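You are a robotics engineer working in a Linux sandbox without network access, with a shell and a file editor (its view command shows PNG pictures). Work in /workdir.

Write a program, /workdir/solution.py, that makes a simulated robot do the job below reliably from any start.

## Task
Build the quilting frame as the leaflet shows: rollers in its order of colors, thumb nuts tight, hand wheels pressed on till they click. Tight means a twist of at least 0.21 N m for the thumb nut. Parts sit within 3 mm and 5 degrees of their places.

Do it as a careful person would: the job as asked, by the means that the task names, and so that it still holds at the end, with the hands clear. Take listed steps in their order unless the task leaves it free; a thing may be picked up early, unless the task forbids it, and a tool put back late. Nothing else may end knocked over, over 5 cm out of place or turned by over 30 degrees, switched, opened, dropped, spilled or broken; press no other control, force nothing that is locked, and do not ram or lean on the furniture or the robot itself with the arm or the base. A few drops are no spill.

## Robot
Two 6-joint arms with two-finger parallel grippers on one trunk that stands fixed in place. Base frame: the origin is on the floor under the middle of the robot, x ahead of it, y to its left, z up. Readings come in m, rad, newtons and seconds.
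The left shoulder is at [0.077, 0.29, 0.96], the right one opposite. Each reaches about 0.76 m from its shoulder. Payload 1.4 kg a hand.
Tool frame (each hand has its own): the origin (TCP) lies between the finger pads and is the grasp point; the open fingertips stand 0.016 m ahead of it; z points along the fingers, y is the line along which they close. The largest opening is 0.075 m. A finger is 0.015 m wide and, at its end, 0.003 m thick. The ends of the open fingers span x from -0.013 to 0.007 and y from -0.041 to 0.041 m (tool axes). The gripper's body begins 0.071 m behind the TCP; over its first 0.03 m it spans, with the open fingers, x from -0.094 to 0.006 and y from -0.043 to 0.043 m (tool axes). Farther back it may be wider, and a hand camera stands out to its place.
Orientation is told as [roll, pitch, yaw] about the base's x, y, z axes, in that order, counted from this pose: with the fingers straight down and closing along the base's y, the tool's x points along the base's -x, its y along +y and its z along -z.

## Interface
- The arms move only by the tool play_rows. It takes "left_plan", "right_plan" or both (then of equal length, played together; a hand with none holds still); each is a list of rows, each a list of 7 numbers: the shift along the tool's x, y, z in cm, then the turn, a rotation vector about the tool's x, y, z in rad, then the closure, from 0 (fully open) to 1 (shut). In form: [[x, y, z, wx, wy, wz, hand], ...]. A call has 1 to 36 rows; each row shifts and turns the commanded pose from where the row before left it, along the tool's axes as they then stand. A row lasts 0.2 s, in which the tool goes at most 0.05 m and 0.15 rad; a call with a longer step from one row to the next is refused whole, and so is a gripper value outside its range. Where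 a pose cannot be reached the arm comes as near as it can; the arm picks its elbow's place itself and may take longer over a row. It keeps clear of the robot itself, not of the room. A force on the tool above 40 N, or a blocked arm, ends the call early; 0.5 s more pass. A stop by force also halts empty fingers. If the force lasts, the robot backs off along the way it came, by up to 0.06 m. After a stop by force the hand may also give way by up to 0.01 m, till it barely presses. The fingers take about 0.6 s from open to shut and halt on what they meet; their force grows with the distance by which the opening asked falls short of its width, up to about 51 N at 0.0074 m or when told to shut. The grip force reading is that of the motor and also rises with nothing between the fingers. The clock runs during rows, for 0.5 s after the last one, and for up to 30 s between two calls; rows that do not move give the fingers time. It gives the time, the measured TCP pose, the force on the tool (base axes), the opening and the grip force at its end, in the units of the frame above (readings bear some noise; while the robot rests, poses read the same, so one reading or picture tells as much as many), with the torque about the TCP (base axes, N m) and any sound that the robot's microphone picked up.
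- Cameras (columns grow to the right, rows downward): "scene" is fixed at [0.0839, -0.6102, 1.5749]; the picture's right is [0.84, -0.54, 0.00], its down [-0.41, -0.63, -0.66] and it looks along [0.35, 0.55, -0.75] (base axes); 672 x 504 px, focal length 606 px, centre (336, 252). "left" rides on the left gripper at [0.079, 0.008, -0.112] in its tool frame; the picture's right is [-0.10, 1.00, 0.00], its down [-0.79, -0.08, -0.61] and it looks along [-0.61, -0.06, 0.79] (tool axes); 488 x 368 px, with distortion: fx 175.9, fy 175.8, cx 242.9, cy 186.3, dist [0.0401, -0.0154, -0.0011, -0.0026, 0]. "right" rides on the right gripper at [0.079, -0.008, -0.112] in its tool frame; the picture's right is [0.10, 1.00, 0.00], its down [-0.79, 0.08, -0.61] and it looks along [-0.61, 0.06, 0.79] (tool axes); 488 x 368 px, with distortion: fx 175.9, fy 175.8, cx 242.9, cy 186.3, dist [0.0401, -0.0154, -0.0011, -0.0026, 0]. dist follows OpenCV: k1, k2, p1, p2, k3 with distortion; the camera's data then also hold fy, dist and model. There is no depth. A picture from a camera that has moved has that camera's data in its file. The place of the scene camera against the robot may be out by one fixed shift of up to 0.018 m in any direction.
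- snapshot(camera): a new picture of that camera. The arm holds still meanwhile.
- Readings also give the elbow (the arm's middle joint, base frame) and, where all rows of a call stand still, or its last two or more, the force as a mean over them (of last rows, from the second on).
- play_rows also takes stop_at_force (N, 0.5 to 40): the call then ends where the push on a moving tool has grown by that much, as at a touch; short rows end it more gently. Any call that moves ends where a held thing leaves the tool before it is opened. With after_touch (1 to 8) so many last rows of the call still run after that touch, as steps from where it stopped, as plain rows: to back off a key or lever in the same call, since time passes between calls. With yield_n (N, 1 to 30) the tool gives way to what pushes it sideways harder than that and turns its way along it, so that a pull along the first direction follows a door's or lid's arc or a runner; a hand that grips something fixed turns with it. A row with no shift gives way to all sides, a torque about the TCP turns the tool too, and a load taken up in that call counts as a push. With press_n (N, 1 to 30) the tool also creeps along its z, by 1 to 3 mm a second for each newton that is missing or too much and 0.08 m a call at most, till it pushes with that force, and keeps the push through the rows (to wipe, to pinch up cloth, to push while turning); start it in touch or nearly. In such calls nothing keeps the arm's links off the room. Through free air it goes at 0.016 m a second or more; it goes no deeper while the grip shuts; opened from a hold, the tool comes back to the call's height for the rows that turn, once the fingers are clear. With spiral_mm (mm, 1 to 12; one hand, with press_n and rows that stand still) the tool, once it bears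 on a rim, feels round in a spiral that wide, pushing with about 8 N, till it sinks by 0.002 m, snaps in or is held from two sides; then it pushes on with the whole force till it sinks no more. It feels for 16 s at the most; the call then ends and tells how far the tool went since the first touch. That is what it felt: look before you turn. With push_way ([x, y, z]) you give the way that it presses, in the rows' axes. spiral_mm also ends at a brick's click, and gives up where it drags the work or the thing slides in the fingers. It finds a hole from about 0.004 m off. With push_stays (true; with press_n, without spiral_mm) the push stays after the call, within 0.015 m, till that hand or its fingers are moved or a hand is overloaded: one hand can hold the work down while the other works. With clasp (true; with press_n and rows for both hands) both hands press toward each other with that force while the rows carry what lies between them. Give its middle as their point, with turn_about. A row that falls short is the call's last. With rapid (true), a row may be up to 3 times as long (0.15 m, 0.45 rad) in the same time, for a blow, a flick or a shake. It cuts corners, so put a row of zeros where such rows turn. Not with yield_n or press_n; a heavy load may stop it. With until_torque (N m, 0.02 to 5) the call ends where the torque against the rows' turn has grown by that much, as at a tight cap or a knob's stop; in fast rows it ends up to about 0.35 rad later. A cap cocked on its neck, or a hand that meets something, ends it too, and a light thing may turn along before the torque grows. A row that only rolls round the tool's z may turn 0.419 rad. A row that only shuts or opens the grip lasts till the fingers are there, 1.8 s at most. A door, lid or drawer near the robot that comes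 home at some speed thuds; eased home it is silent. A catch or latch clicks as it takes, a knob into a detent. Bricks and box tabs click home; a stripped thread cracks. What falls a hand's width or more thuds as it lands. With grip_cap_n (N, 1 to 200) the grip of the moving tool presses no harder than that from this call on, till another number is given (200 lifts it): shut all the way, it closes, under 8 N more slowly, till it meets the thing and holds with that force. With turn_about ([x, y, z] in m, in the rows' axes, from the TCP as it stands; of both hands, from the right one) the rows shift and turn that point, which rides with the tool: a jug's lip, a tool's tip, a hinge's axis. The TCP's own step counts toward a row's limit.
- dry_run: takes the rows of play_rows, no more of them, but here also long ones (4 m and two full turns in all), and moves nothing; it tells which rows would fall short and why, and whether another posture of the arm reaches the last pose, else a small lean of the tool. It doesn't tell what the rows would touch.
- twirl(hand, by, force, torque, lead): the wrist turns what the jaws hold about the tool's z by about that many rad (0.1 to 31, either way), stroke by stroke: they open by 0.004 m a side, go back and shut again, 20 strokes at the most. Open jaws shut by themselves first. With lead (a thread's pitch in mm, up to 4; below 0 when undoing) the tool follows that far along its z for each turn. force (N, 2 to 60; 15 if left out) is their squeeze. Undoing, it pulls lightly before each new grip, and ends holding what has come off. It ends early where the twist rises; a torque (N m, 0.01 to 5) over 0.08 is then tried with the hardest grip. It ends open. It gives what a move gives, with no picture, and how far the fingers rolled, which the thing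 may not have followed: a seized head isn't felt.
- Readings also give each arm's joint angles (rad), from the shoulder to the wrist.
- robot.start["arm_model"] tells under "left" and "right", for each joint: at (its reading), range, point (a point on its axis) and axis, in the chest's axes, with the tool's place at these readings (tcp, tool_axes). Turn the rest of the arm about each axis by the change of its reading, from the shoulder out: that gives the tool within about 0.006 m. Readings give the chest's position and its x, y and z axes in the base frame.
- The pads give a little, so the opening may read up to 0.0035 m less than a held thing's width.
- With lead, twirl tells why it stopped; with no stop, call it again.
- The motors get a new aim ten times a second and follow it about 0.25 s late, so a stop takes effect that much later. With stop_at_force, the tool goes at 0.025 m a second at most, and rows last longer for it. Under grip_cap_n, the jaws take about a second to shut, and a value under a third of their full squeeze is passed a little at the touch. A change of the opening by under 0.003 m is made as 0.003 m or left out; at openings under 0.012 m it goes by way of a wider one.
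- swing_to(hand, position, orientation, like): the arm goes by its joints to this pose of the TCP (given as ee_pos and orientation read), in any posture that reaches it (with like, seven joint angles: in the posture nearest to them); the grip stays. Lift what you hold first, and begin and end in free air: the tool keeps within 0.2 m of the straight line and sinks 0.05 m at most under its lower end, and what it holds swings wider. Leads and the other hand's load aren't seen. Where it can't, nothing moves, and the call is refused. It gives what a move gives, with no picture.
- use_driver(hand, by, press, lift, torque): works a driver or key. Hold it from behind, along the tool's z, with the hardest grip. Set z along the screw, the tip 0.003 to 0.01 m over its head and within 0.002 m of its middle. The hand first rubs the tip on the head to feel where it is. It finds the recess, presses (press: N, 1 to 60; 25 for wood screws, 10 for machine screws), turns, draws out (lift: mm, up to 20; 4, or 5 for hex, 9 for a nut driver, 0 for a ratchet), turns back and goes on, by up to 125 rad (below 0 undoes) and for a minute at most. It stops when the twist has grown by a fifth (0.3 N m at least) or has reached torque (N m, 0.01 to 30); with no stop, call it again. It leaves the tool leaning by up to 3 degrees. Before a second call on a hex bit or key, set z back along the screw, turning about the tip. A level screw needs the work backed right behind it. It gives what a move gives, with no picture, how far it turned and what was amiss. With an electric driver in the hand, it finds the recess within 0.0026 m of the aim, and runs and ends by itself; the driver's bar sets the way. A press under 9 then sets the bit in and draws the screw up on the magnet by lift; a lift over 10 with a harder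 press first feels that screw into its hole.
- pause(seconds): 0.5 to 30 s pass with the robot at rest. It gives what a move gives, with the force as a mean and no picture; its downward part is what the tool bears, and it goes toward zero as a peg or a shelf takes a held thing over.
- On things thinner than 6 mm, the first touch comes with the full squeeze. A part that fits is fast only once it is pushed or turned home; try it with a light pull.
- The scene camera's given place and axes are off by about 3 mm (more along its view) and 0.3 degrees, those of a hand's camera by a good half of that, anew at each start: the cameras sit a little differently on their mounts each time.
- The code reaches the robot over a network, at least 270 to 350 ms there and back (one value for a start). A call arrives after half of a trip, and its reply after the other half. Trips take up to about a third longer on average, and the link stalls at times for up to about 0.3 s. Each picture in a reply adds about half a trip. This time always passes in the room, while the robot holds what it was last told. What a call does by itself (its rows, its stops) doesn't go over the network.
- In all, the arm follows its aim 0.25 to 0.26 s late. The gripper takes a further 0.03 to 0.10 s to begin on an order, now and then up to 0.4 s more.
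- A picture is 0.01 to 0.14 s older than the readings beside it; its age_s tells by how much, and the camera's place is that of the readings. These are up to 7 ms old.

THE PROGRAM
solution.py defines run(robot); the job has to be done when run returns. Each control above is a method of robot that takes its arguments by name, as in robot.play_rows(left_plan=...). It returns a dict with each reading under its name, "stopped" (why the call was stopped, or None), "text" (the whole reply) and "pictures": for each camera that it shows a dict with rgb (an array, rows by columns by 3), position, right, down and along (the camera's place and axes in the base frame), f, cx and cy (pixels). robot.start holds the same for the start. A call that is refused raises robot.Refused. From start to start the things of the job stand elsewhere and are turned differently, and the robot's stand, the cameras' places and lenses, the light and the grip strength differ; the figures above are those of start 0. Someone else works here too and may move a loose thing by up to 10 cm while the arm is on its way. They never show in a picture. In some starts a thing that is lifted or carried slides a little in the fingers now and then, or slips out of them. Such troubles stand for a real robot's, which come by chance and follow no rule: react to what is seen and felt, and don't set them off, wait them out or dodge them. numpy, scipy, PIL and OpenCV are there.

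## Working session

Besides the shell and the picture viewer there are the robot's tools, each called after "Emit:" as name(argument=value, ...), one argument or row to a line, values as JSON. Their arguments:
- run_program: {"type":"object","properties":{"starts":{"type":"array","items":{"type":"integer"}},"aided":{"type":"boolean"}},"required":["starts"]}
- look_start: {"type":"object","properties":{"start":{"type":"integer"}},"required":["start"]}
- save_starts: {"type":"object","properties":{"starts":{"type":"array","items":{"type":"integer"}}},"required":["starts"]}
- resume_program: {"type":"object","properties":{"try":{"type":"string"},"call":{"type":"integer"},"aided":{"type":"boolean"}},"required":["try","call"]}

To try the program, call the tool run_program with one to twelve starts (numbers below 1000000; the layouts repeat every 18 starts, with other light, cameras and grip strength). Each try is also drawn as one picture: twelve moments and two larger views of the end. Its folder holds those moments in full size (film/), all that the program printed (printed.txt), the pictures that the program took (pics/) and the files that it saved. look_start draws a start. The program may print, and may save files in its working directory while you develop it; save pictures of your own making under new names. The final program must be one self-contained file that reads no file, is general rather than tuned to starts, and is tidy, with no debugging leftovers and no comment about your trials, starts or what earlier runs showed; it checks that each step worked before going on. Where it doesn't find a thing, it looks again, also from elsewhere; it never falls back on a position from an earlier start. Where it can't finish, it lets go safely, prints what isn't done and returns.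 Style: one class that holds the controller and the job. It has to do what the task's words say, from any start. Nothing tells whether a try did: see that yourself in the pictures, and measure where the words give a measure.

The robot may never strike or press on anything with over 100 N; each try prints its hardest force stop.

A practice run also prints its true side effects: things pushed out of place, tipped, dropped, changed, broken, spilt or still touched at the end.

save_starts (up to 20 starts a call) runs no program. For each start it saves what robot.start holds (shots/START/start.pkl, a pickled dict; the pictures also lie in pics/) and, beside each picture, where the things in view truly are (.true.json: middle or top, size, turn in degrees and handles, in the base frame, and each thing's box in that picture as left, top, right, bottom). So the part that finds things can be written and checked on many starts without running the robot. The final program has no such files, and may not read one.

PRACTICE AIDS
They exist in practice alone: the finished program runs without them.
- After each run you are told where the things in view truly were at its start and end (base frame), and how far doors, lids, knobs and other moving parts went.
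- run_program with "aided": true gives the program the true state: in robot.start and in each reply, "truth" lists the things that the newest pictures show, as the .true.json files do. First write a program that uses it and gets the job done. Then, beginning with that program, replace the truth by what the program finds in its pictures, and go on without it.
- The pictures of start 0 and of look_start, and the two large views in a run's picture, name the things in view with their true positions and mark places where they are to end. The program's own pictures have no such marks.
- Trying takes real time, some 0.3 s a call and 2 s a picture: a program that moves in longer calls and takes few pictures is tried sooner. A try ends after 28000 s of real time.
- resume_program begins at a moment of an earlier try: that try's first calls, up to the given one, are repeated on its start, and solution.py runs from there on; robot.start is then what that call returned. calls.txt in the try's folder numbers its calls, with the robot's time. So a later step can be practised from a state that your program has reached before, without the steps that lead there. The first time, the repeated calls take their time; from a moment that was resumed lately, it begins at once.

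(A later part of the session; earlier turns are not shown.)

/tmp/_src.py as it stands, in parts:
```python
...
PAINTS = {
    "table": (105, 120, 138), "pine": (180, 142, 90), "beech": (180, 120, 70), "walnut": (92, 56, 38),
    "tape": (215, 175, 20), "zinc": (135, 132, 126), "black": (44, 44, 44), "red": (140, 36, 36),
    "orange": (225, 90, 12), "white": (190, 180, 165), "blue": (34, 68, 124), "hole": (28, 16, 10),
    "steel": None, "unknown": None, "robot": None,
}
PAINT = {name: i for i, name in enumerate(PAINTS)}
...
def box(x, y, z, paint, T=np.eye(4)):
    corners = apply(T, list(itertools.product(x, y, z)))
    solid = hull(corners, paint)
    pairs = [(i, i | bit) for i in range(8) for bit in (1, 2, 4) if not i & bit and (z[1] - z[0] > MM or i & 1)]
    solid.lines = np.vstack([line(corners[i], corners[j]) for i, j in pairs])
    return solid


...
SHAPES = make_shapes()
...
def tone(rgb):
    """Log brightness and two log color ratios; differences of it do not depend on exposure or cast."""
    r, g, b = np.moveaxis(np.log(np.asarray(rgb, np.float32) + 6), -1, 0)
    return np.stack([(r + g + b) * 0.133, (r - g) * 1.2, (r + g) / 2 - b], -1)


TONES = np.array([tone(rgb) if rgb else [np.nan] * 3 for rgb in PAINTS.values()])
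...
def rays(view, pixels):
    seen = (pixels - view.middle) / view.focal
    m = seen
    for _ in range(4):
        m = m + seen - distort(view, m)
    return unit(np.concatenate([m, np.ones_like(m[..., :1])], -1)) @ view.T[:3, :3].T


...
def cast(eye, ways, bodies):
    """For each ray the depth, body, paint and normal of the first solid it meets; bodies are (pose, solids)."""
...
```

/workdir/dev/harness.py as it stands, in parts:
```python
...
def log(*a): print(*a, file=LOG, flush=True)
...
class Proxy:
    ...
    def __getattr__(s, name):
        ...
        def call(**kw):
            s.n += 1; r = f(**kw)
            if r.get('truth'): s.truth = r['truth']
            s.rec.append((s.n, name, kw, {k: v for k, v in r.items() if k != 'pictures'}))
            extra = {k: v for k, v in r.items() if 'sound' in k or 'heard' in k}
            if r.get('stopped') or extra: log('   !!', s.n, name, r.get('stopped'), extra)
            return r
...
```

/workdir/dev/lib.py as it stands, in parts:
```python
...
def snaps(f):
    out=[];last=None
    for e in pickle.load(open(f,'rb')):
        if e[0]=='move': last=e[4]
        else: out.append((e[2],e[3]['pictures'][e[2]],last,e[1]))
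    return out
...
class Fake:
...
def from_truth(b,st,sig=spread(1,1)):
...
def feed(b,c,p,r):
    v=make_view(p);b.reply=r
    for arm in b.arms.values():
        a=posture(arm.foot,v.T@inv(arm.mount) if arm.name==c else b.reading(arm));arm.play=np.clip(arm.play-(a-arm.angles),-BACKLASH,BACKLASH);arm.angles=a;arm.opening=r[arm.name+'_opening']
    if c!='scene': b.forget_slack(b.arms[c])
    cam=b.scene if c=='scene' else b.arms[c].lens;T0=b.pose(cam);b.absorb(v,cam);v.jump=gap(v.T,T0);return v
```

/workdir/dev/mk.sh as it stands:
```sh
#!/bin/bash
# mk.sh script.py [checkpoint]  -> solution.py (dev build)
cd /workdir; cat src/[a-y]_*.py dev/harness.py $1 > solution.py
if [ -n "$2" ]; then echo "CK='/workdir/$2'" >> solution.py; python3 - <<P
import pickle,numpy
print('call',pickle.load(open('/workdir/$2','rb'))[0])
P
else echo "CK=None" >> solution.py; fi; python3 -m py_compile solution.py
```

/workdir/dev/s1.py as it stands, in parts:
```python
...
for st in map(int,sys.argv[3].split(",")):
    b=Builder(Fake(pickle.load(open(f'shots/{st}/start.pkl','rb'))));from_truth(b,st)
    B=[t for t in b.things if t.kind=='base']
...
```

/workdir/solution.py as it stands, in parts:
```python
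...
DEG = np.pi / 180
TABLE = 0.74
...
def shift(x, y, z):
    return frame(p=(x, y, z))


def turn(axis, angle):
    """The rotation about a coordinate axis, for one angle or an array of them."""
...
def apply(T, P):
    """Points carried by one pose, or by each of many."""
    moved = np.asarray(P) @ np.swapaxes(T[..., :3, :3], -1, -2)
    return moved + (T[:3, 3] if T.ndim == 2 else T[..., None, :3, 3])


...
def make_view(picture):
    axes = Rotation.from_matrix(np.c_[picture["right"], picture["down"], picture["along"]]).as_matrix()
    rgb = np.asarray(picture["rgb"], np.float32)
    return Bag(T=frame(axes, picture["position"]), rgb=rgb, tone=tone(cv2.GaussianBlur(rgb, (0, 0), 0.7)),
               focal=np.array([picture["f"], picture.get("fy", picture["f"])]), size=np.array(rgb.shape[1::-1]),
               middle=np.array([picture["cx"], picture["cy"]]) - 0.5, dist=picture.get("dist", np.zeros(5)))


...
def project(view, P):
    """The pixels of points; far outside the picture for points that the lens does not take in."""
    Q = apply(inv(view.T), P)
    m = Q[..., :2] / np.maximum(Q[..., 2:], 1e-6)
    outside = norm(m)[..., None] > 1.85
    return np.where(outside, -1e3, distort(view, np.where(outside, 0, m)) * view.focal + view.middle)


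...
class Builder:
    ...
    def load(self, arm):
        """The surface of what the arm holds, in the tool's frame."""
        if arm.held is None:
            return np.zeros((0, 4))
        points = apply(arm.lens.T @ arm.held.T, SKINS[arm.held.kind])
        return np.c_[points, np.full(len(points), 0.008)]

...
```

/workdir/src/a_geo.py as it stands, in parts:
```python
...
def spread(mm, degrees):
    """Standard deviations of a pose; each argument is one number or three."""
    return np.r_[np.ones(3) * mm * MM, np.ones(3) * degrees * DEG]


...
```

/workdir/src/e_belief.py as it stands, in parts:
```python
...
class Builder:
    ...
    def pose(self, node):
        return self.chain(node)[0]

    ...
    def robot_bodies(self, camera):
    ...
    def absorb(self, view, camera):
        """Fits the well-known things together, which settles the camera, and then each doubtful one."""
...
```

```bash
cd /workdir; cut -c1-260 runs/008_start0/log.txt
```

```text
[13 t=31 w=16] look 13 scene jump [-4.07  1.29 11.43 -0.13 -0.05 -0.04] ba9/89 ch9/88 ra10/118 ch9/142 ra10/127 or9/10 wh9/23 bl9/12 wa5/10 wa4/9 wa7/8 wa5/10 wh8/19 wh7/22 wh7/20 nu8/29 cr7/18 st9/53
[13 t=31 w=16] look 11 left jump [-6.06  2.65 -3.08  2.   -3.17 -1.46] ba8/167 or9/107 wh6/77 bl9/100 wa9/25 wa8/19 wa7/16 wa4/9 wh8/39 wh7/29 wh7/21 cr7/109 st8/61
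[13 t=31 w=16] look 9 left jump [-0.48 -3.59  0.24  0.32 -0.61 -0.05] ba9/319 ch8/97 ra6/15 ch8/90 ra9/54 or8/76 wh4/81 bl8/97 wa7/15 wa6/18 wa6/13 wh6/35 wh6/24 nu9/18 cr8/160 st8/104
[13 t=31 w=17] look 6 right jump [-8.31  2.85 -3.96  1.77 -1.04 -1.88] ba9/367 ch9/181 ra9/61 ch8/157 ra7/50 or7/61 wh5/106 bl9/90 wa6/7 wa7/6 wa5/7 wa8/6 wh7/31 wh7/20 cr6/38 st7/43
[13 t=31 w=17] look 4 right jump [ 1.55 -1.78  1.57  0.4  -0.57 -0.37] ba9/289 ch8/145 ra9/94 ch9/93 ra8/103 nu8/24 cr7/5
[13 t=31 w=17] look 1 scene jump [-0.1   0.2   0.27 -0.01  0.   -0.01] ba9/339 ch9/138 ra10/119 ch9/141 ra10/127 or7/56 wh6/54 bl10/48 wa5/7 wh6/16 wh7/20 nu8/29 cr7/32 st8/11
[13 t=31 w=17] look 4 right jump [-0.   -0.01 -0.04  0.01 -0.   -0.01] ba9/289 ch8/143 ra9/93 ch9/91 ra8/105 nu8/25 cr7/6
[13 t=31 w=17] look 6 right jump [-0.08  0.15  0.19 -0.09  0.04  0.17] ba9/373 ch9/176 ra9/60 ch8/158 ra7/48 or6/61 wh5/107 bl9/94 wa6/7 wa7/7 wa6/7 wa7/6 wh6/28 wh7/18 cr6/34 st7/42
[13 t=31 w=17] look 9 left jump [-0.04 -0.09  0.    0.01 -0.01  0.  ] ba9/317 ch9/95 ra6/15 ch8/88 ra8/53 or8/75 wh4/85 bl9/98 wa7/14 wa6/17 wa6/12 wh6/35 wh6/25 nu9/17 cr8/155 st8/106
[13 t=31 w=18] look 11 left jump [-0.06  0.67  0.36 -0.1   0.08  0.06] ba8/163 or9/108 wh6/79 bl8/98 wa9/24 wa8/19 wa7/14 wa5/8 wh8/44 wh7/28 wh7/20 cr7/114 st7/61
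[13 t=31 w=18] look 13 scene jump [ 0.04  0.04  0.11 -0.    0.01 -0.  ] ba9/96 ch8/91 ra10/119 ch9/141 ra10/127 or8/23 wh8/52 bl10/23 wa5/10 wa5/8 wa7/8 wa5/10 wh7/26 wh7/22 wh7/20 nu8/29 cr7/20 st8/53
[13 t=31 w=18] ['base', 'cheek', 'rail', 'cheek', 'rail', 'orange', 'white', 'blue', 'washer', 'washer', 'washer', 'washer', 'wheel', 'wheel', 'wheel', 'nut', 'cradle', 'strip']
[13 t=31 w=18] CHECKPOINT survey
[13 t=31 w=18] plan right 0.7835094317299534 [-0.    0.    0.04] 50.00000000000001
[15 t=39 w=21] look 15 right jump [ 1.61  0.11 -1.37  0.06 -0.06 -0.25] ba7/240 ch7/90 ra10/40 ch8/156 ra7/75 or9/41 wh7/4 bl10/16
[17 t=42 w=22]   steer r err [-0.09  0.88  0.68  0.11 -0.18  0.17] lead [  1   8  -8 -12  -7  -5] F [-1.6, -0.5, 2.5] z 75.3
[18 t=42 w=23] look 18 right jump [ 0.41 -0.02  0.21  0.09 -0.02  0.06] ba6/263 ch5/141 ch8/178 ra9/32 or9/20 bl7/8 cr7/3
[19 t=43 w=24]   steer r err [-3.77 -0.43 -2.71 -0.08  0.58  0.07] lead [  0   8  -5 -16  -7  -5] F [-0.5, 0.2, 1.8] z 53.9
[20 t=44 w=24]   steer r err [-0.48  0.42  0.    0.01  0.3   0.06] lead [  0   8  -2 -25  -9  -4] F [-1.7, -0.8, 2.5] z 41.6
[21 t=46 w=25]   steer r err [-1.16 -0.55 -1.01  0.09  0.03 -0.07] lead [  1   8  -4 -16  -9  -1] F [-0.1, 0.5, 3.6] z 37.6
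[22 t=47 w=26]   jaws [('r', 0, 0.0197, 51.1)]
[24 t=49 w=28] look 24 right jump [-0.99  0.32 -1.53 -0.06  0.19  0.07] ba7/135 ch10/56 ra9/7 ch8/160 ra7/78 or9/45 bl7/14 cr6/7 held moved [ 0.16  0.04 -0.23 -0.11 -0.22  0.1 ]
[24 t=49 w=29]   truth cheek belief-true [-0.59 -1.27  2.21] yaw 2.5 {'centre': [0.533, -0.19, 0.831], 'yaw': -87.0, 'tilt': 1, 'foot_top_z': [0.801, 0.86]}
[26 t=55 w=36] look 26 right jump [-0.28  0.04 -1.77 -0.3   0.31  0.2 ] ba7/127 ch9/55 or10/19 wh6/121 bl10/95 wa6/12 wa7/11 wh6/40 wh6/23 st9/61 held moved [0.04 0.01 0.01 0.   0.02 0.02]
[26 t=55 w=36]   truth cheek belief-true [-1.16 -1.48  4.93] yaw 5.3 {'centre': [0.536, 0.08, 0.883], 'yaw': -85.0, 'tilt': 2, 'foot_top_z': [0.851, 0.914]}
[26 t=55 w=36]   truth base belief-true [ 0.32 -0.1  -0.01] yaw 4.3 {'centre': [0.548, -0.017, 0.792], 'yaw': -86.0, 'tilt': 0, 'foot_top_z': [0.74, 0.845]}
[27 t=57 w=37]   steer r err [-5.17 -4.07 -6.84 -0.97  1.49  0.16] lead [  1   6 -12 -29 -20  -7] F [3.8, 3.1, -1.4] z 148.9
[28 t=58 w=38]   steer r err [-0.57 -0.22 -0.16  0.23  0.05 -0.19] lead [  2   9 -14 -19 -18   0] F [-1.6, -1.1, -0.3] z 151.6
[29 t=59 w=39]   steer r err [ 0.45  0.53 -0.44  0.26 -0.26 -0.01] lead [  2  10 -19  -7 -18   4] F [-6.1, -6.2, -1.9] z 148.3
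[30 t=59 w=40] look 30 right jump [ 0.72 -1.24  0.2   0.   -0.08 -0.18] ba7/129 ch9/55 or10/13 wh6/119 bl9/82 wa4/7 wa6/11 wh3/43 wh5/26 cr7/5 st8/56 held moved [ 0.06  0.03  0.02 -0.02  0.03  0.01]
[30 t=59 w=40]   truth cheek belief-true [-0.   -0.98  1.84] yaw 4.1 {'centre': [0.544, 0.084, 0.88], 'yaw': -86.0, 'tilt': 1, 'foot_top_z': [0.851, 0.909]}
[31 t=61 w=41]   steer r err [-0.1  -0.13  0.23 -0.02 -0.21 -0.07] lead [  1  10 -13   7 -10   3] F [-1.9, -4.1, -0.2] z 146.8
[32 t=62 w=42]   steer r err [-0.91 -0.96 -0.21 -0.27  0.05 -0.07] lead [  1  11 -16   2  -4   4] F [0.2, 0.0, 0.1] z 144.4
[33 t=63 w=43]   steer r err [-0.69 -0.78 -1.35 -0.45  0.26 -0.09] lead [  0   5  -5 -22   6   5] F [-6.3, -7.4, -1.8] z 141.3
[34 t=64 w=44]   steer r err [-1.51 -1.74 -3.44 -0.57  0.38 -0.1 ] lead [ -1  -1   0 -21   7   4] F [2.9, 3.0, 0.3] z 137.2
[35 t=65 w=45]   steer r err [-0.97 -2.54 -3.02 -0.37  0.25 -0.15] lead [ -1   3 -10 -16   7   2] F [3.7, 4.0, -0.3] z 134.6
[36 t=66 w=46]   steer r err [-0.89 -1.53 -0.73 -0.21  0.36  0.02] lead [  1   6  -8 -24   4   3] F [-4.2, -4.3, -1.4] z 133.9
[37 t=67 w=47]   steer r err [-1.26 -1.18 -2.89 -0.31  0.46  0.07] lead [  1   4   0 -25   0   1] F [0.1, -0.4, 0.6] z 127.7
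[38 t=67 w=48] look 38 right jump [ 0.14  0.38  0.17  0.09  0.05 -0.03] ba7/126 ch9/55 or9/36 wh5/112 bl9/110 wa5/8 wa6/11 wh7/31 wh6/26 cr6/5 st8/55 held moved [ 0.01  0.02  0.01 -0.02 -0.    0.01]
[38 t=67 w=48]   truth cheek belief-true [-0.12 -0.51  1.43] yaw 4.4 {'centre': [0.54, 0.083, 0.857], 'yaw': -85.0, 'tilt': 1, 'foot_top_z': [0.829, 0.886]}
[39 t=69 w=49]   steer r err [-1.26 -0.79 -1.52 -0.16  0.49  0.07] lead [  2   3   5 -32  -8   6] F [-0.4, -0.4, 1.1] z 119.1
[40 t=70 w=50]   steer r err [-1.33 -0.54 -2.36 -0.11  0.43  0.11] lead [  2   3   2 -32  -9   7] F [0.4, 1.4, 0.7] z 103.2
[41 t=71 w=51]   steer r err [-1.53 -0.1  -1.91 -0.19  0.37  0.11] lead [  1   2   5 -37 -10   9] F [-0.2, -1.0, 1.3] z 88.7
[42 t=72 w=52]   steer r err [-1.38 -0.32 -1.52 -0.22  0.29  0.19] lead [  2   4   2 -37 -12   5] F [-2.1, -3.1, 0.3] z 74.1
[43 t=73 w=53]   steer r err [-1.16 -0.29 -1.59 -0.02  0.09  0.2 ] lead [  0   7  -6 -26 -14   2] F [0.2, 0.0, 0.6] z 64.0
[44 t=74 w=54]   steer r err [-0.34 -0.07 -0.82 -0.06  0.03  0.13] lead [  1   6  -8 -26 -14  -3] F [-6.6, -6.2, -0.4] z 58.8
[45 t=75 w=55]   steer r err [ 0.54  0.18 -0.01 -0.06 -0.13  0.03] lead [  0   4  -5 -25 -12  -5] F [-5.7, -4.7, 0.2] z 56.6
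[46 t=75 w=56] look 46 right jump [ 0.08  0.05 -0.36 -0.01 -0.03 -0.02] ba7/138 ch8/60 or5/41 wh8/42 bl9/36 wa5/5 wa7/6 cr4/89 st8/24 held moved [-0.01 -0.08 -0.01  0.01 -0.   -0.01]
[46 t=75 w=56]   truth cheek belief-true [ 0.2  -1.09  0.84] yaw 4.3 {'centre': [0.542, 0.084, 0.786], 'yaw': -85.0, 'tilt': 0, 'foot_top_z': [0.758, 0.814]}
[47 t=78 w=58]   jaws [('r', 0.03, 0.0298, 0.1)]
[49 t=80 w=60] look 49 right jump [ 0.36 -0.7  -1.15 -0.13  0.16 -0.06] ba7/166 ch7/100 or7/69 wh5/113 bl9/116 wa6/6 wa7/10 wh7/26 wh6/26 cr8/64 st8/48
[49 t=80 w=60]   truth cheek belief-true [-1.11 -0.05 -0.01] yaw 4.6 {'centre': [0.542, 0.083, 0.785], 'yaw': -85.0, 'tilt': 0, 'foot_top_z': [0.758, 0.813]}
[49 t=80 w=60]   truth base belief-true [ 0.35 -0.22 -0.01] yaw 4.3 {'centre': [0.548, -0.017, 0.792], 'yaw': -86.0, 'tilt': 0, 'foot_top_z': [0.74, 0.845]}
[49 t=80 w=60] plan right 0.7919004623281137 [-0.    0.    0.04] 25.000000000000004
[51 t=85 w=63] look 51 right jump [ 0.3   0.55 -0.54 -0.07  0.15 -0.22] ba8/200 ch9/45 ra7/94 ch8/154 ra7/98
[53 t=88 w=64]   steer r err [-1.59 -1.18 -0.88  0.    0.25 -0.06] lead [  3   6   0 -13   4   8] F [-1.2, 0.5, 2.6] z 75.6
[54 t=88 w=64] look 54 right jump [ 0.16  0.86  1.09  0.02 -0.07  0.04] ba7/200 ch9/37 ra6/110 ch8/171 ra7/107
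[55 t=90 w=65]   steer r err [-3.28 -0.4  -0.93  0.02  0.56  0.19] lead [  3   8  -2 -16  -3  -1] F [-0.3, 0.0, 2.6] z 57.1
[56 t=91 w=66]   steer r err [-1.77  0.47 -1.65  0.03  0.39  0.24] lead [  0   5   3 -17  -4  -5] F [0.4, -0.9, 3.0] z 41.0
[57 t=92 w=66]   steer r err [-1.47  0.42 -2.12  0.07  0.05  0.1 ] lead [  2   6  -5  -7  -7 -10] F [0.1, 0.1, 1.2] z 37.5
[58 t=94 w=67]   jaws [('r', 0, 0.0197, 50.8)]
[60 t=95 w=70] look 60 right jump [-0.39  0.53 -1.13 -0.04  0.15 -0.08] ba8/210 ch9/48 ra8/101 ch8/148 ra7/102 held moved [ 0.54  0.25 -0.51  0.12 -0.05 -0.29]
[60 t=95 w=70]   truth cheek belief-true [-0.5  -0.23  2.31] yaw 3.3 {'centre': [0.543, -0.258, 0.831], 'yaw': -87.0, 'tilt': 1, 'foot_top_z': [0.802, 0.86]}
[62 t=100 w=74] look 62 right jump [-0.27  0.76 -1.09  0.02  0.    0.18] ba9/85 ch7/156 ra8/96 ch8/144 ra8/64 or1/22 wh9/30 bl5/66 wh6/25 cr7/14 st9/13 held moved [ 0.1   0.06 -0.02 -0.03  0.05  0.1 ]
[62 t=100 w=74]   truth cheek belief-true [-0.05 -0.15  2.45] yaw 4.9 {'centre': [0.551, -0.119, 0.887], 'yaw': -85.0, 'tilt': 1, 'foot_top_z': [0.857, 0.917]}
[62 t=100 w=74]   truth base belief-true [ 0.21 -0.25 -0.02] yaw 4.3 {'centre': [0.548, -0.017, 0.792], 'yaw': -86.0, 'tilt': 0, 'foot_top_z': [0.74, 0.845]}
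[63 t=101 w=75]   steer r err [-2.4   0.14 -0.72  0.31  0.62  0.26] lead [  3   6  -3 -16 -16 -10] F [-1.7, -1.1, 0.5] z 154.4
[64 t=102 w=76]   steer r err [-2.9  -0.8  -3.97  0.03  0.82  0.16] lead [  6   5  -7 -15 -19 -11] F [2.0, 0.8, -0.3] z 147.2
[65 t=103 w=76]   steer r err [-1.23 -0.6  -0.71 -0.41  0.21 -0.4 ] lead [  1   3  -2 -21  -8  -5] F [-3.1, -1.9, -1.3] z 147.4
[66 t=103 w=77] look 66 right jump [ 0.6  -1.15  0.61 -0.01 -0.13 -0.22] ba9/91 ch8/137 ra9/97 ch8/146 ra8/58 or2/4 wh9/26 bl8/41 wh7/25 cr7/12 held moved [ 0.1   0.03  0.01 -0.02  0.04  0.1 ]
[66 t=103 w=77]   truth cheek belief-true [-0.5  -0.57  0.31] yaw 3.6 {'centre': [0.556, -0.119, 0.879], 'yaw': -86.0, 'tilt': 0, 'foot_top_z': [0.851, 0.907]}
[67 t=105 w=78]   steer r err [-0.37 -1.58 -0.92 -0.05  0.05 -0.55] lead [  4   7  -3 -14   4   8] F [0.5, -0.4, 0.0] z 145.2
[68 t=106 w=79]   steer r err [-0.58  0.93  0.07 -0.05 -0.06 -0.03] lead [  1   8  -5 -13   8  11] F [-2.4, -0.5, 1.0] z 144.2
[69 t=107 w=80]   steer r err [-1.28  0.02 -3.14 -0.08  0.16  0.11] lead [  1   9 -14  -3   7  10] F [1.8, 2.0, -0.8] z 138.9
[70 t=108 w=81]   steer r err [-0.67 -0.3  -1.32  0.03  0.11  0.16] lead [ -1  11 -17   2   4   6] F [-1.5, 0.2, -0.6] z 138.8
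[71 t=109 w=82]   steer r err [-0.31 -0.18 -0.9  -0.04  0.29  0.16] lead [ -2   5  -4 -16   1   0] F [-2.1, -0.3, 0.7] z 136.2
[72 t=110 w=83]   steer r err [-1.14 -0.54 -1.68 -0.07  0.36  0.16] lead [  0   0   3 -15  -4  -5] F [2.3, 2.0, 0.4] z 132.4
[73 t=111 w=84]   steer r err [-1.03 -0.26  0.71 -0.07  0.37  0.18] lead [  1  -2  13 -27  -7 -10] F [0.1, 0.7, 1.5] z 130.8
[74 t=111 w=84] look 74 right jump [-0.06  0.27  0.37  0.05 -0.03  0.06] ba9/91 ch8/146 ra9/103 ch8/145 ra7/43 wh8/24 bl9/34 wh8/21 cr8/9 st6/4 held moved [ 0.04 -0.03  0.01 -0.01  0.02  0.02]
[74 t=111 w=84]   truth cheek belief-true [-0.47 -0.55  0.72] yaw 4.6 {'centre': [0.555, -0.116, 0.861], 'yaw': -85.0, 'tilt': 0, 'foot_top_z': [0.833, 0.889]}
[75 t=113 w=86]   steer r err [-1.17 -0.27 -2.9   0.15 -0.15 -0.15] lead [  0   9 -16   0  -6  -6] F [-5.3, -2.7, -1.6] z 117.2
[76 t=114 w=87]   steer r err [-1.48  0.43 -2.56  0.02  0.13 -0.06] lead [ 0  8 -8 -1 -6 -1] F [-0.5, -1.0, 0.9] z 102.5
[77 t=115 w=88]   steer r err [-1.82  0.06 -2.97  0.04  0.07 -0.06] lead [  1  11 -14   4  -6   4] F [-0.1, -0.1, 1.3] z 87.1
[78 t=116 w=89]   steer r err [-1.21 -1.39 -3.42 -0.1   0.4  -0.22] lead [ 0  6  1 -9 -6  9] F [-0.1, 1.0, 1.2] z 71.7
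[79 t=118 w=90]   steer r err [-1.16 -1.49 -2.93 -0.08  0.33 -0.2 ] lead [ 1  5  0 -8 -6  9] F [0.6, -0.1, -0.1] z 62.2
[80 t=118 w=92]   steer r err [-1.62 -0.49 -2.13 -0.04  0.12 -0.08] lead [ 1  8 -8 -2 -4 11] F [0.3, 0.6, 0.2] z 57.0
[81 t=120 w=93]   steer r err [-0.91 -0.5  -0.74 -0.14  0.1  -0.02] lead [  1   8 -10  -5  -2  10] F [-7.9, -3.1, 0.4] z 55.4
[82 t=120 w=93] look 82 right jump [ 0.29 -0.13  0.18  0.03 -0.   -0.07] ba7/197 ch8/105 ra8/79 ch5/113 held moved [ 0.02  0.01  0.   -0.01  0.01  0.02]
[82 t=120 w=93]   truth cheek belief-true [ 0.08 -0.7   0.1 ] yaw 4.3 {'centre': [0.555, -0.117, 0.786], 'yaw': -86.0, 'tilt': 0, 'foot_top_z': [0.758, 0.813]}
[83 t=122 w=95]   jaws [('r', 0.03, 0.0298, 0.1)]
[85 t=124 w=96] look 85 right jump [-0.09 -0.25 -1.38 -0.08  0.09  0.01] ba9/123 ch8/139 ra9/101 ch5/154 ra7/32 wh9/25 bl10/31 wh8/19 cr7/6
[85 t=124 w=96]   truth cheek belief-true [-0.75 -0.64 -0.02] yaw 4.3 {'centre': [0.555, -0.117, 0.785], 'yaw': -86.0, 'tilt': 0, 'foot_top_z': [0.758, 0.813]}
[85 t=124 w=96]   truth base belief-true [ 0.29 -0.1  -0.02] yaw 4.3 {'centre': [0.548, -0.017, 0.792], 'yaw': -86.0, 'tilt': 0, 'foot_top_z': [0.74, 0.845]}
[85 t=124 w=96] CHECKPOINT cheeks
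```

View /workdir/runs/008_start0/film.png

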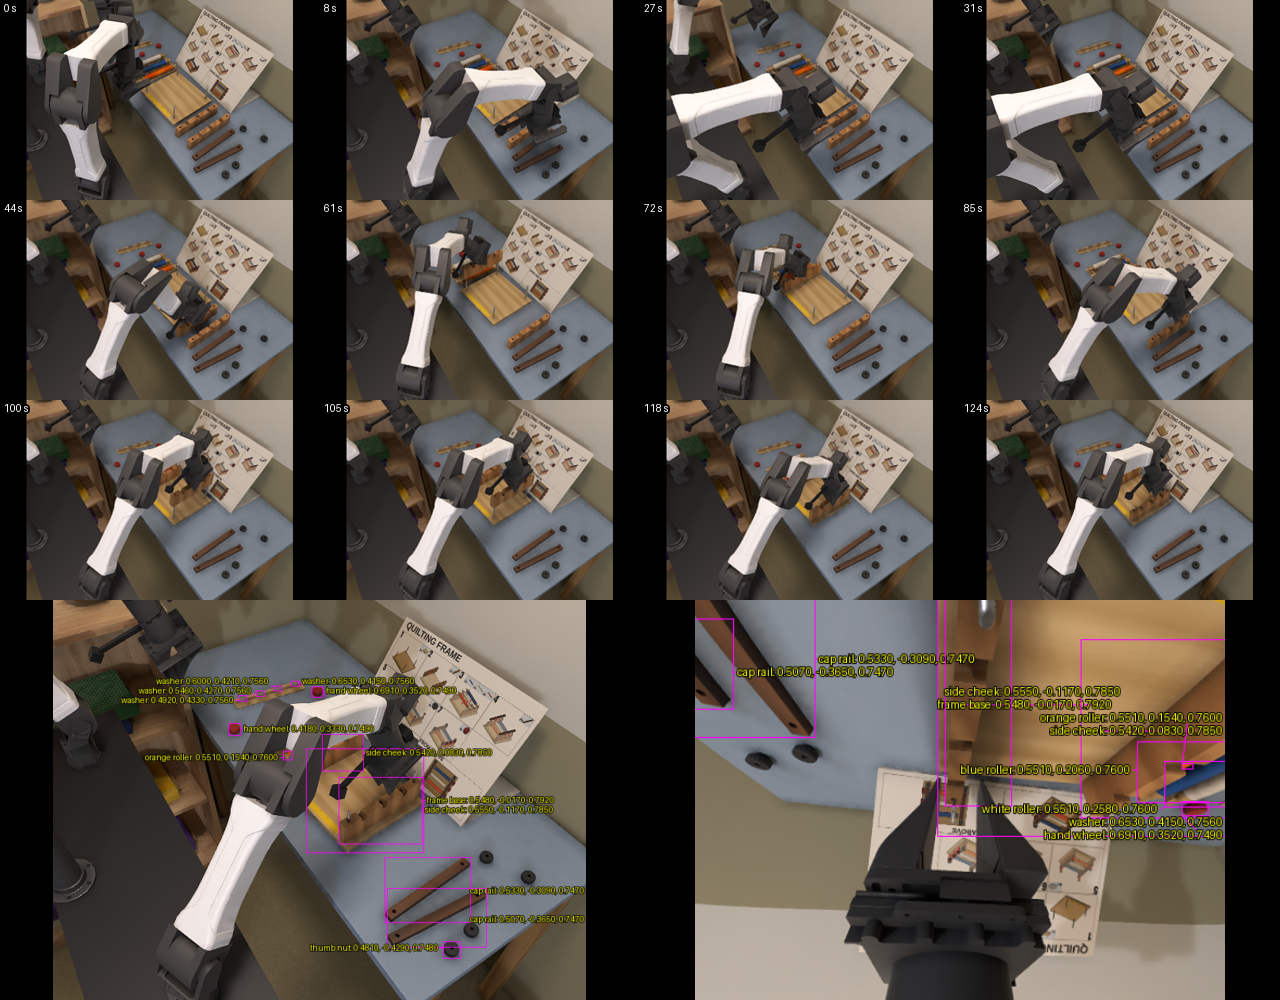

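```bash
cd /workdir
cat > dev/t4.py <<'E'
from lib import *
ims=[]
for st in (0,1,3,5,8,11,14,17):
    s=pickle.load(open(f'shots/{st}/start.pkl','rb'));v=make_view(s['pictures']['scene'])
    rot=turn(Z,-45*DEG*(st==11))
    T=rot@shift(.693,-.075,TABLE)@turn(Y,21*DEG)
    u,w=np.meshgrid(np.arange(.25,-.25,-.0012),np.arange(.37,-.03,-.0012))
    P=apply(T,np.c_[0*u.ravel(),u.ravel(),w.ravel()]);px=project(v,P).reshape(*u.shape,2).astype(np.float32)
    im=cv2.remap(v.rgb,px,None,cv2.INTER_CUBIC).clip(0,255).astype(np.uint8)[...,::-1].copy()
    cv2.rectangle(im,(int(.04/.0012),int((.37-.318)/.0012)),(int(.46/.0012),int(.37/.0012)),(0,255,0),1);cv2.putText(im,str(st),(3,15),0,.5,(0,0,255));ims.append(im)
cv2.imwrite('v/a.png',np.vstack([np.hstack(ims[:4]),np.hstack(ims[4:])]))
E
python3 dev/t4.py
```

```text
(no output)
```

View /workdir/v/a.png

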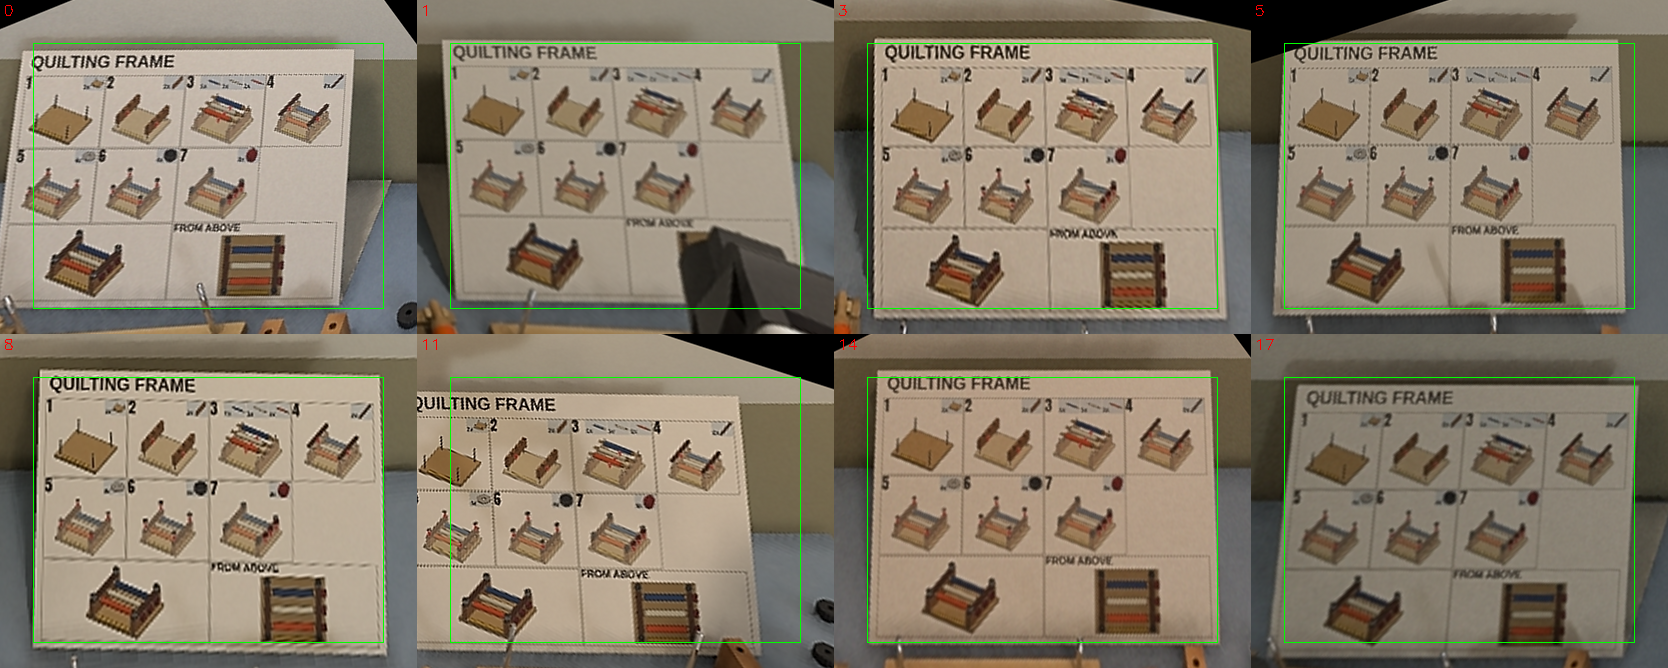

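```bash
cd /workdir; sed -i "/b.add_thing('leaflet'/d" dev/lib.py; cat > dev/t5.py <<'E'
from lib import *
from scipy.optimize import minimize
V=[]
for st in range(18):
    if st==11: continue
    s=pickle.load(open(f'shots/{st}/start.pkl','rb'));b=Builder(Fake(s));from_truth(b,st,spread(.4,.3))
    v=make_view(s['pictures']['scene']);b.absorb(v,b.scene);V.append(v)
    g=cv2.GaussianBlur(v.rgb.mean(2),(0,0),.7);v.g=np.log(g+5)
def cost(p,sc):
    x0,y0,w,l,lean,z0=p;T=shift(x0,y0,TABLE+z0)@turn(Y,lean)
    t=np.linspace(.03,.97,40);tot=0
    for a,bb,n in (((0,-w/2,0),(0,w/2,0),(0,0,1)),((0,-w/2,l),(0,w/2,l),(0,0,-1)),((0,-w/2,0),(0,-w/2,l),(0,1,0)),((0,w/2,0),(0,w/2,l),(0,-1,0))):
        P=np.array(a)+t[:,None]*(np.array(bb)-a)
        for v in V:
            for k in (.5,1):
                i,o=[cv2.remap(v.g,project(v,apply(T,P+s*k*sc*np.array(n)))[None].astype(np.float32),None,cv2.INTER_LINEAR,borderMode=cv2.BORDER_REPLICATE) for s in (1,-1)]
                tot+=np.clip(i-o,-.1,.4).mean()
    return -tot/len(V)
p=np.array([.68,-.075,.42,.325,.41,0])
for sc in (.012,.006,.003):
    r=minimize(lambda d:cost(p+d*[1,1,1,1,3,.3],sc),np.zeros(6),method='Nelder-Mead',options=dict(initial_simplex=np.vstack([np.zeros(6),np.eye(6)*sc]),maxfev=300,xatol=2e-4));p=p+r.x*[1,1,1,1,3,.3];print(sc,p.round(4).tolist(),p[4]/DEG,r.fun)
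E
python3 dev/t5.py
cat > dev/t6.py <<'E'
from lib import *
# colour statistics
D={k:[] for k in PAINTS}
def gather(b,v,cam):
    px=np.stack(np.meshgrid(np.arange(3,v.size[0]-3,2),np.arange(3,v.size[1]-3,2)),-1)
    bodies=[(b.pose(t),SHAPES[t.kind]) for t in b.things]+b.robot_bodies(cam)+[(np.eye(4),[box((.37,.67),(-.45,.55),(.7,TABLE),'table')])]
    d,body,paint,n=cast(v.T[:3,3],rays(v,px.reshape(-1,2).astype(float)),bodies);paint=paint.reshape(px.shape[:2]);n=n.reshape(*px.shape[:2],3)
    t=v.tone[px[...,1],px[...,0]];ref=np.median(t[paint==0],0)
    for k,i in PAINT.items():
        m=cv2.erode((paint==i).astype(np.uint8),np.ones((2,2) if k in('zinc',) else (3,3)))>0
        if m.sum()>3: j=np.random.permutation(m.sum())[:60];D[k].append(np.c_[t[m]-ref,n[m][:,2]][j])
    return ref
for st in range(18):
    if st==11: continue
    s=pickle.load(open(f'shots/{st}/start.pkl','rb'));b=Builder(Fake(s));from_truth(b,st,spread(.4,.3))
    v=make_view(s['pictures']['scene']);b.absorb(v,b.scene);print(st,gather(b,v,b.scene),end='; ')
for st in (0,4,9,16):
    S=snaps(f'runs/005_start{st}/log.pkl');b=Builder(Fake(pickle.load(open(f'shots/{st}/start.pkl','rb'))));from_truth(b,st)
    for i,(c,p,r,_) in enumerate(S[:35]):
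        v=feed(b,c,p,r)
        if i%3==1 and v.settled: ref=gather(b,v,b.scene if c=='scene' else b.arms[c].lens)
    print(st,ref)
pickle.dump(D,open('/tmp/colors.pkl','wb'))
for k,d in D.items():
    if d:
        d=np.vstack(d);q=np.percentile(d[:,:3],[10,50,90],axis=0);print(k,len(d),'med',q[1],'sd',(q[2]-q[0])/2.56,'nominal',TONES[PAINT[k]]-TONES[0],'top',np.median(d[d[:,3]>.8,:3],0))
E
python3 dev/t6.py
```

```text
0.012 [0.6953, -0.0752, 0.4251, 0.3029, 0.5197, -0.001] 29.774288390698665 -2.6171419620513916
0.006 [0.6931, -0.0743, 0.4218, 0.3041, 0.5187, 0.0022] 29.720318898812636 -2.5138134956359863
0.003 [0.6918, -0.0747, 0.4214, 0.304, 0.515, 0.0032] 29.506343977166058 -2.140613079071045
0 [ 1.894 -0.072 -0.106]; 1 [ 1.827 -0.06  -0.048]; 2 [ 1.855 -0.043 -0.034]; 3 [ 1.853 -0.016 -0.011]; 4 [1.855 0.041 0.018]; 5 [ 1.8   -0.041 -0.025]; 6 [1.872 0.038 0.031]; 7 [1.873 0.009 0.021]; 8 [ 1.858 -0.045 -0.026]; 9 [ 1.912 -0.028 -0.026]; 10 [ 1.88  -0.027 -0.039]; 12 [ 1.83  -0.082 -0.116]; 13 [ 1.83  -0.059 -0.072]; 14 [1.844 0.028 0.016]; 15 [ 1.85  -0.038 -0.045]; 16 [ 1.923 -0.075 -0.042]; 17 [ 1.721 -0.071 -0.059]; 0 [ 1.995 -0.057 -0.109]
4 [1.923 0.01  0.002]
9 [ 1.915 -0.007 -0.01 ]
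16 [ 1.921 -0.052 -0.048]
table 3840 med [ 0.007 -0.002 -0.002] sd [0.084 0.016 0.021] nominal [0. 0. 0.] top [ 0.007 -0.002 -0.002]
pine 3770 med [0.012 0.321 0.58 ] sd [0.123 0.028 0.045] nominal [0.036 0.426 0.744] top [0.022 0.32  0.58 ]
beech 3289 med [-0.176  0.475  0.688] sd [0.157 0.045 0.086] nominal [-0.016  0.619  0.897] top [-0.029  0.472  0.692]
walnut 2826 med [-0.253  0.434  0.474] sd [0.174 0.059 0.093] nominal [-0.269  0.702  0.769] top [-0.219  0.442  0.485]
tape 2609 med [-0.041  0.327  1.57 ] sd [0.074 0.023 0.126] nominal [-0.088  0.392  2.237] top [-0.041  0.327  1.57 ]
zinc 731 med [-0.068  0.15   0.248] sd [0.067 0.053 0.075] nominal [0.032 0.178 0.252] top [-0.069  0.147  0.244]
black 907 med [-0.399  0.105  0.12 ] sd [0.122 0.034 0.052] nominal [-0.37   0.152  0.197] top [-0.348  0.117  0.139]
red 1823 med [-0.291  1.238  0.666] sd [0.103 0.111 0.094] nominal [-0.274  1.647  0.82 ] top [-0.252  1.263  0.698]
orange 2815 med [-0.346  1.215  2.275] sd [0.137 0.179 0.344] nominal [-0.215  1.206  2.31 ] top [-0.287  1.194  2.114]
white 2212 med [0.1   0.15  0.241] sd [0.101 0.015 0.023] nominal [0.15  0.215 0.307] top [0.146 0.147 0.236]
blue 2363 med [-0.287 -0.574 -0.646] sd [0.127 0.064 0.044] nominal [-0.22  -0.586 -0.674] top [-0.24  -0.555 -0.635]
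hole 51 med [-0.837  0.581  0.642] sd [0.165 0.15  0.249] nominal [-0.682  0.674  0.733] top [-0.837  0.581  0.642]
steel 884 med [-0.137  0.134  0.182] sd [0.135 0.076 0.123] nominal [nan nan nan] top [-0.051  0.123  0.173]
unknown 3840 med [-0.051  0.145  0.269] sd [0.176 0.083 0.169] nominal [nan nan nan] top [nan nan nan]
robot 3840 med [-0.368  0.125  0.163] sd [0.288 0.05  0.092] nominal [nan nan nan] top [-0.175  0.127  0.167]
numpy/_core/fromnumeric.py:3860: RuntimeWarning: Mean of empty slice.
  return _methods._mean(a, axis=axis, dtype=dtype,
numpy/_core/_methods.py:136: RuntimeWarning: invalid value encountered in divide
  ret = um.true_divide(
```

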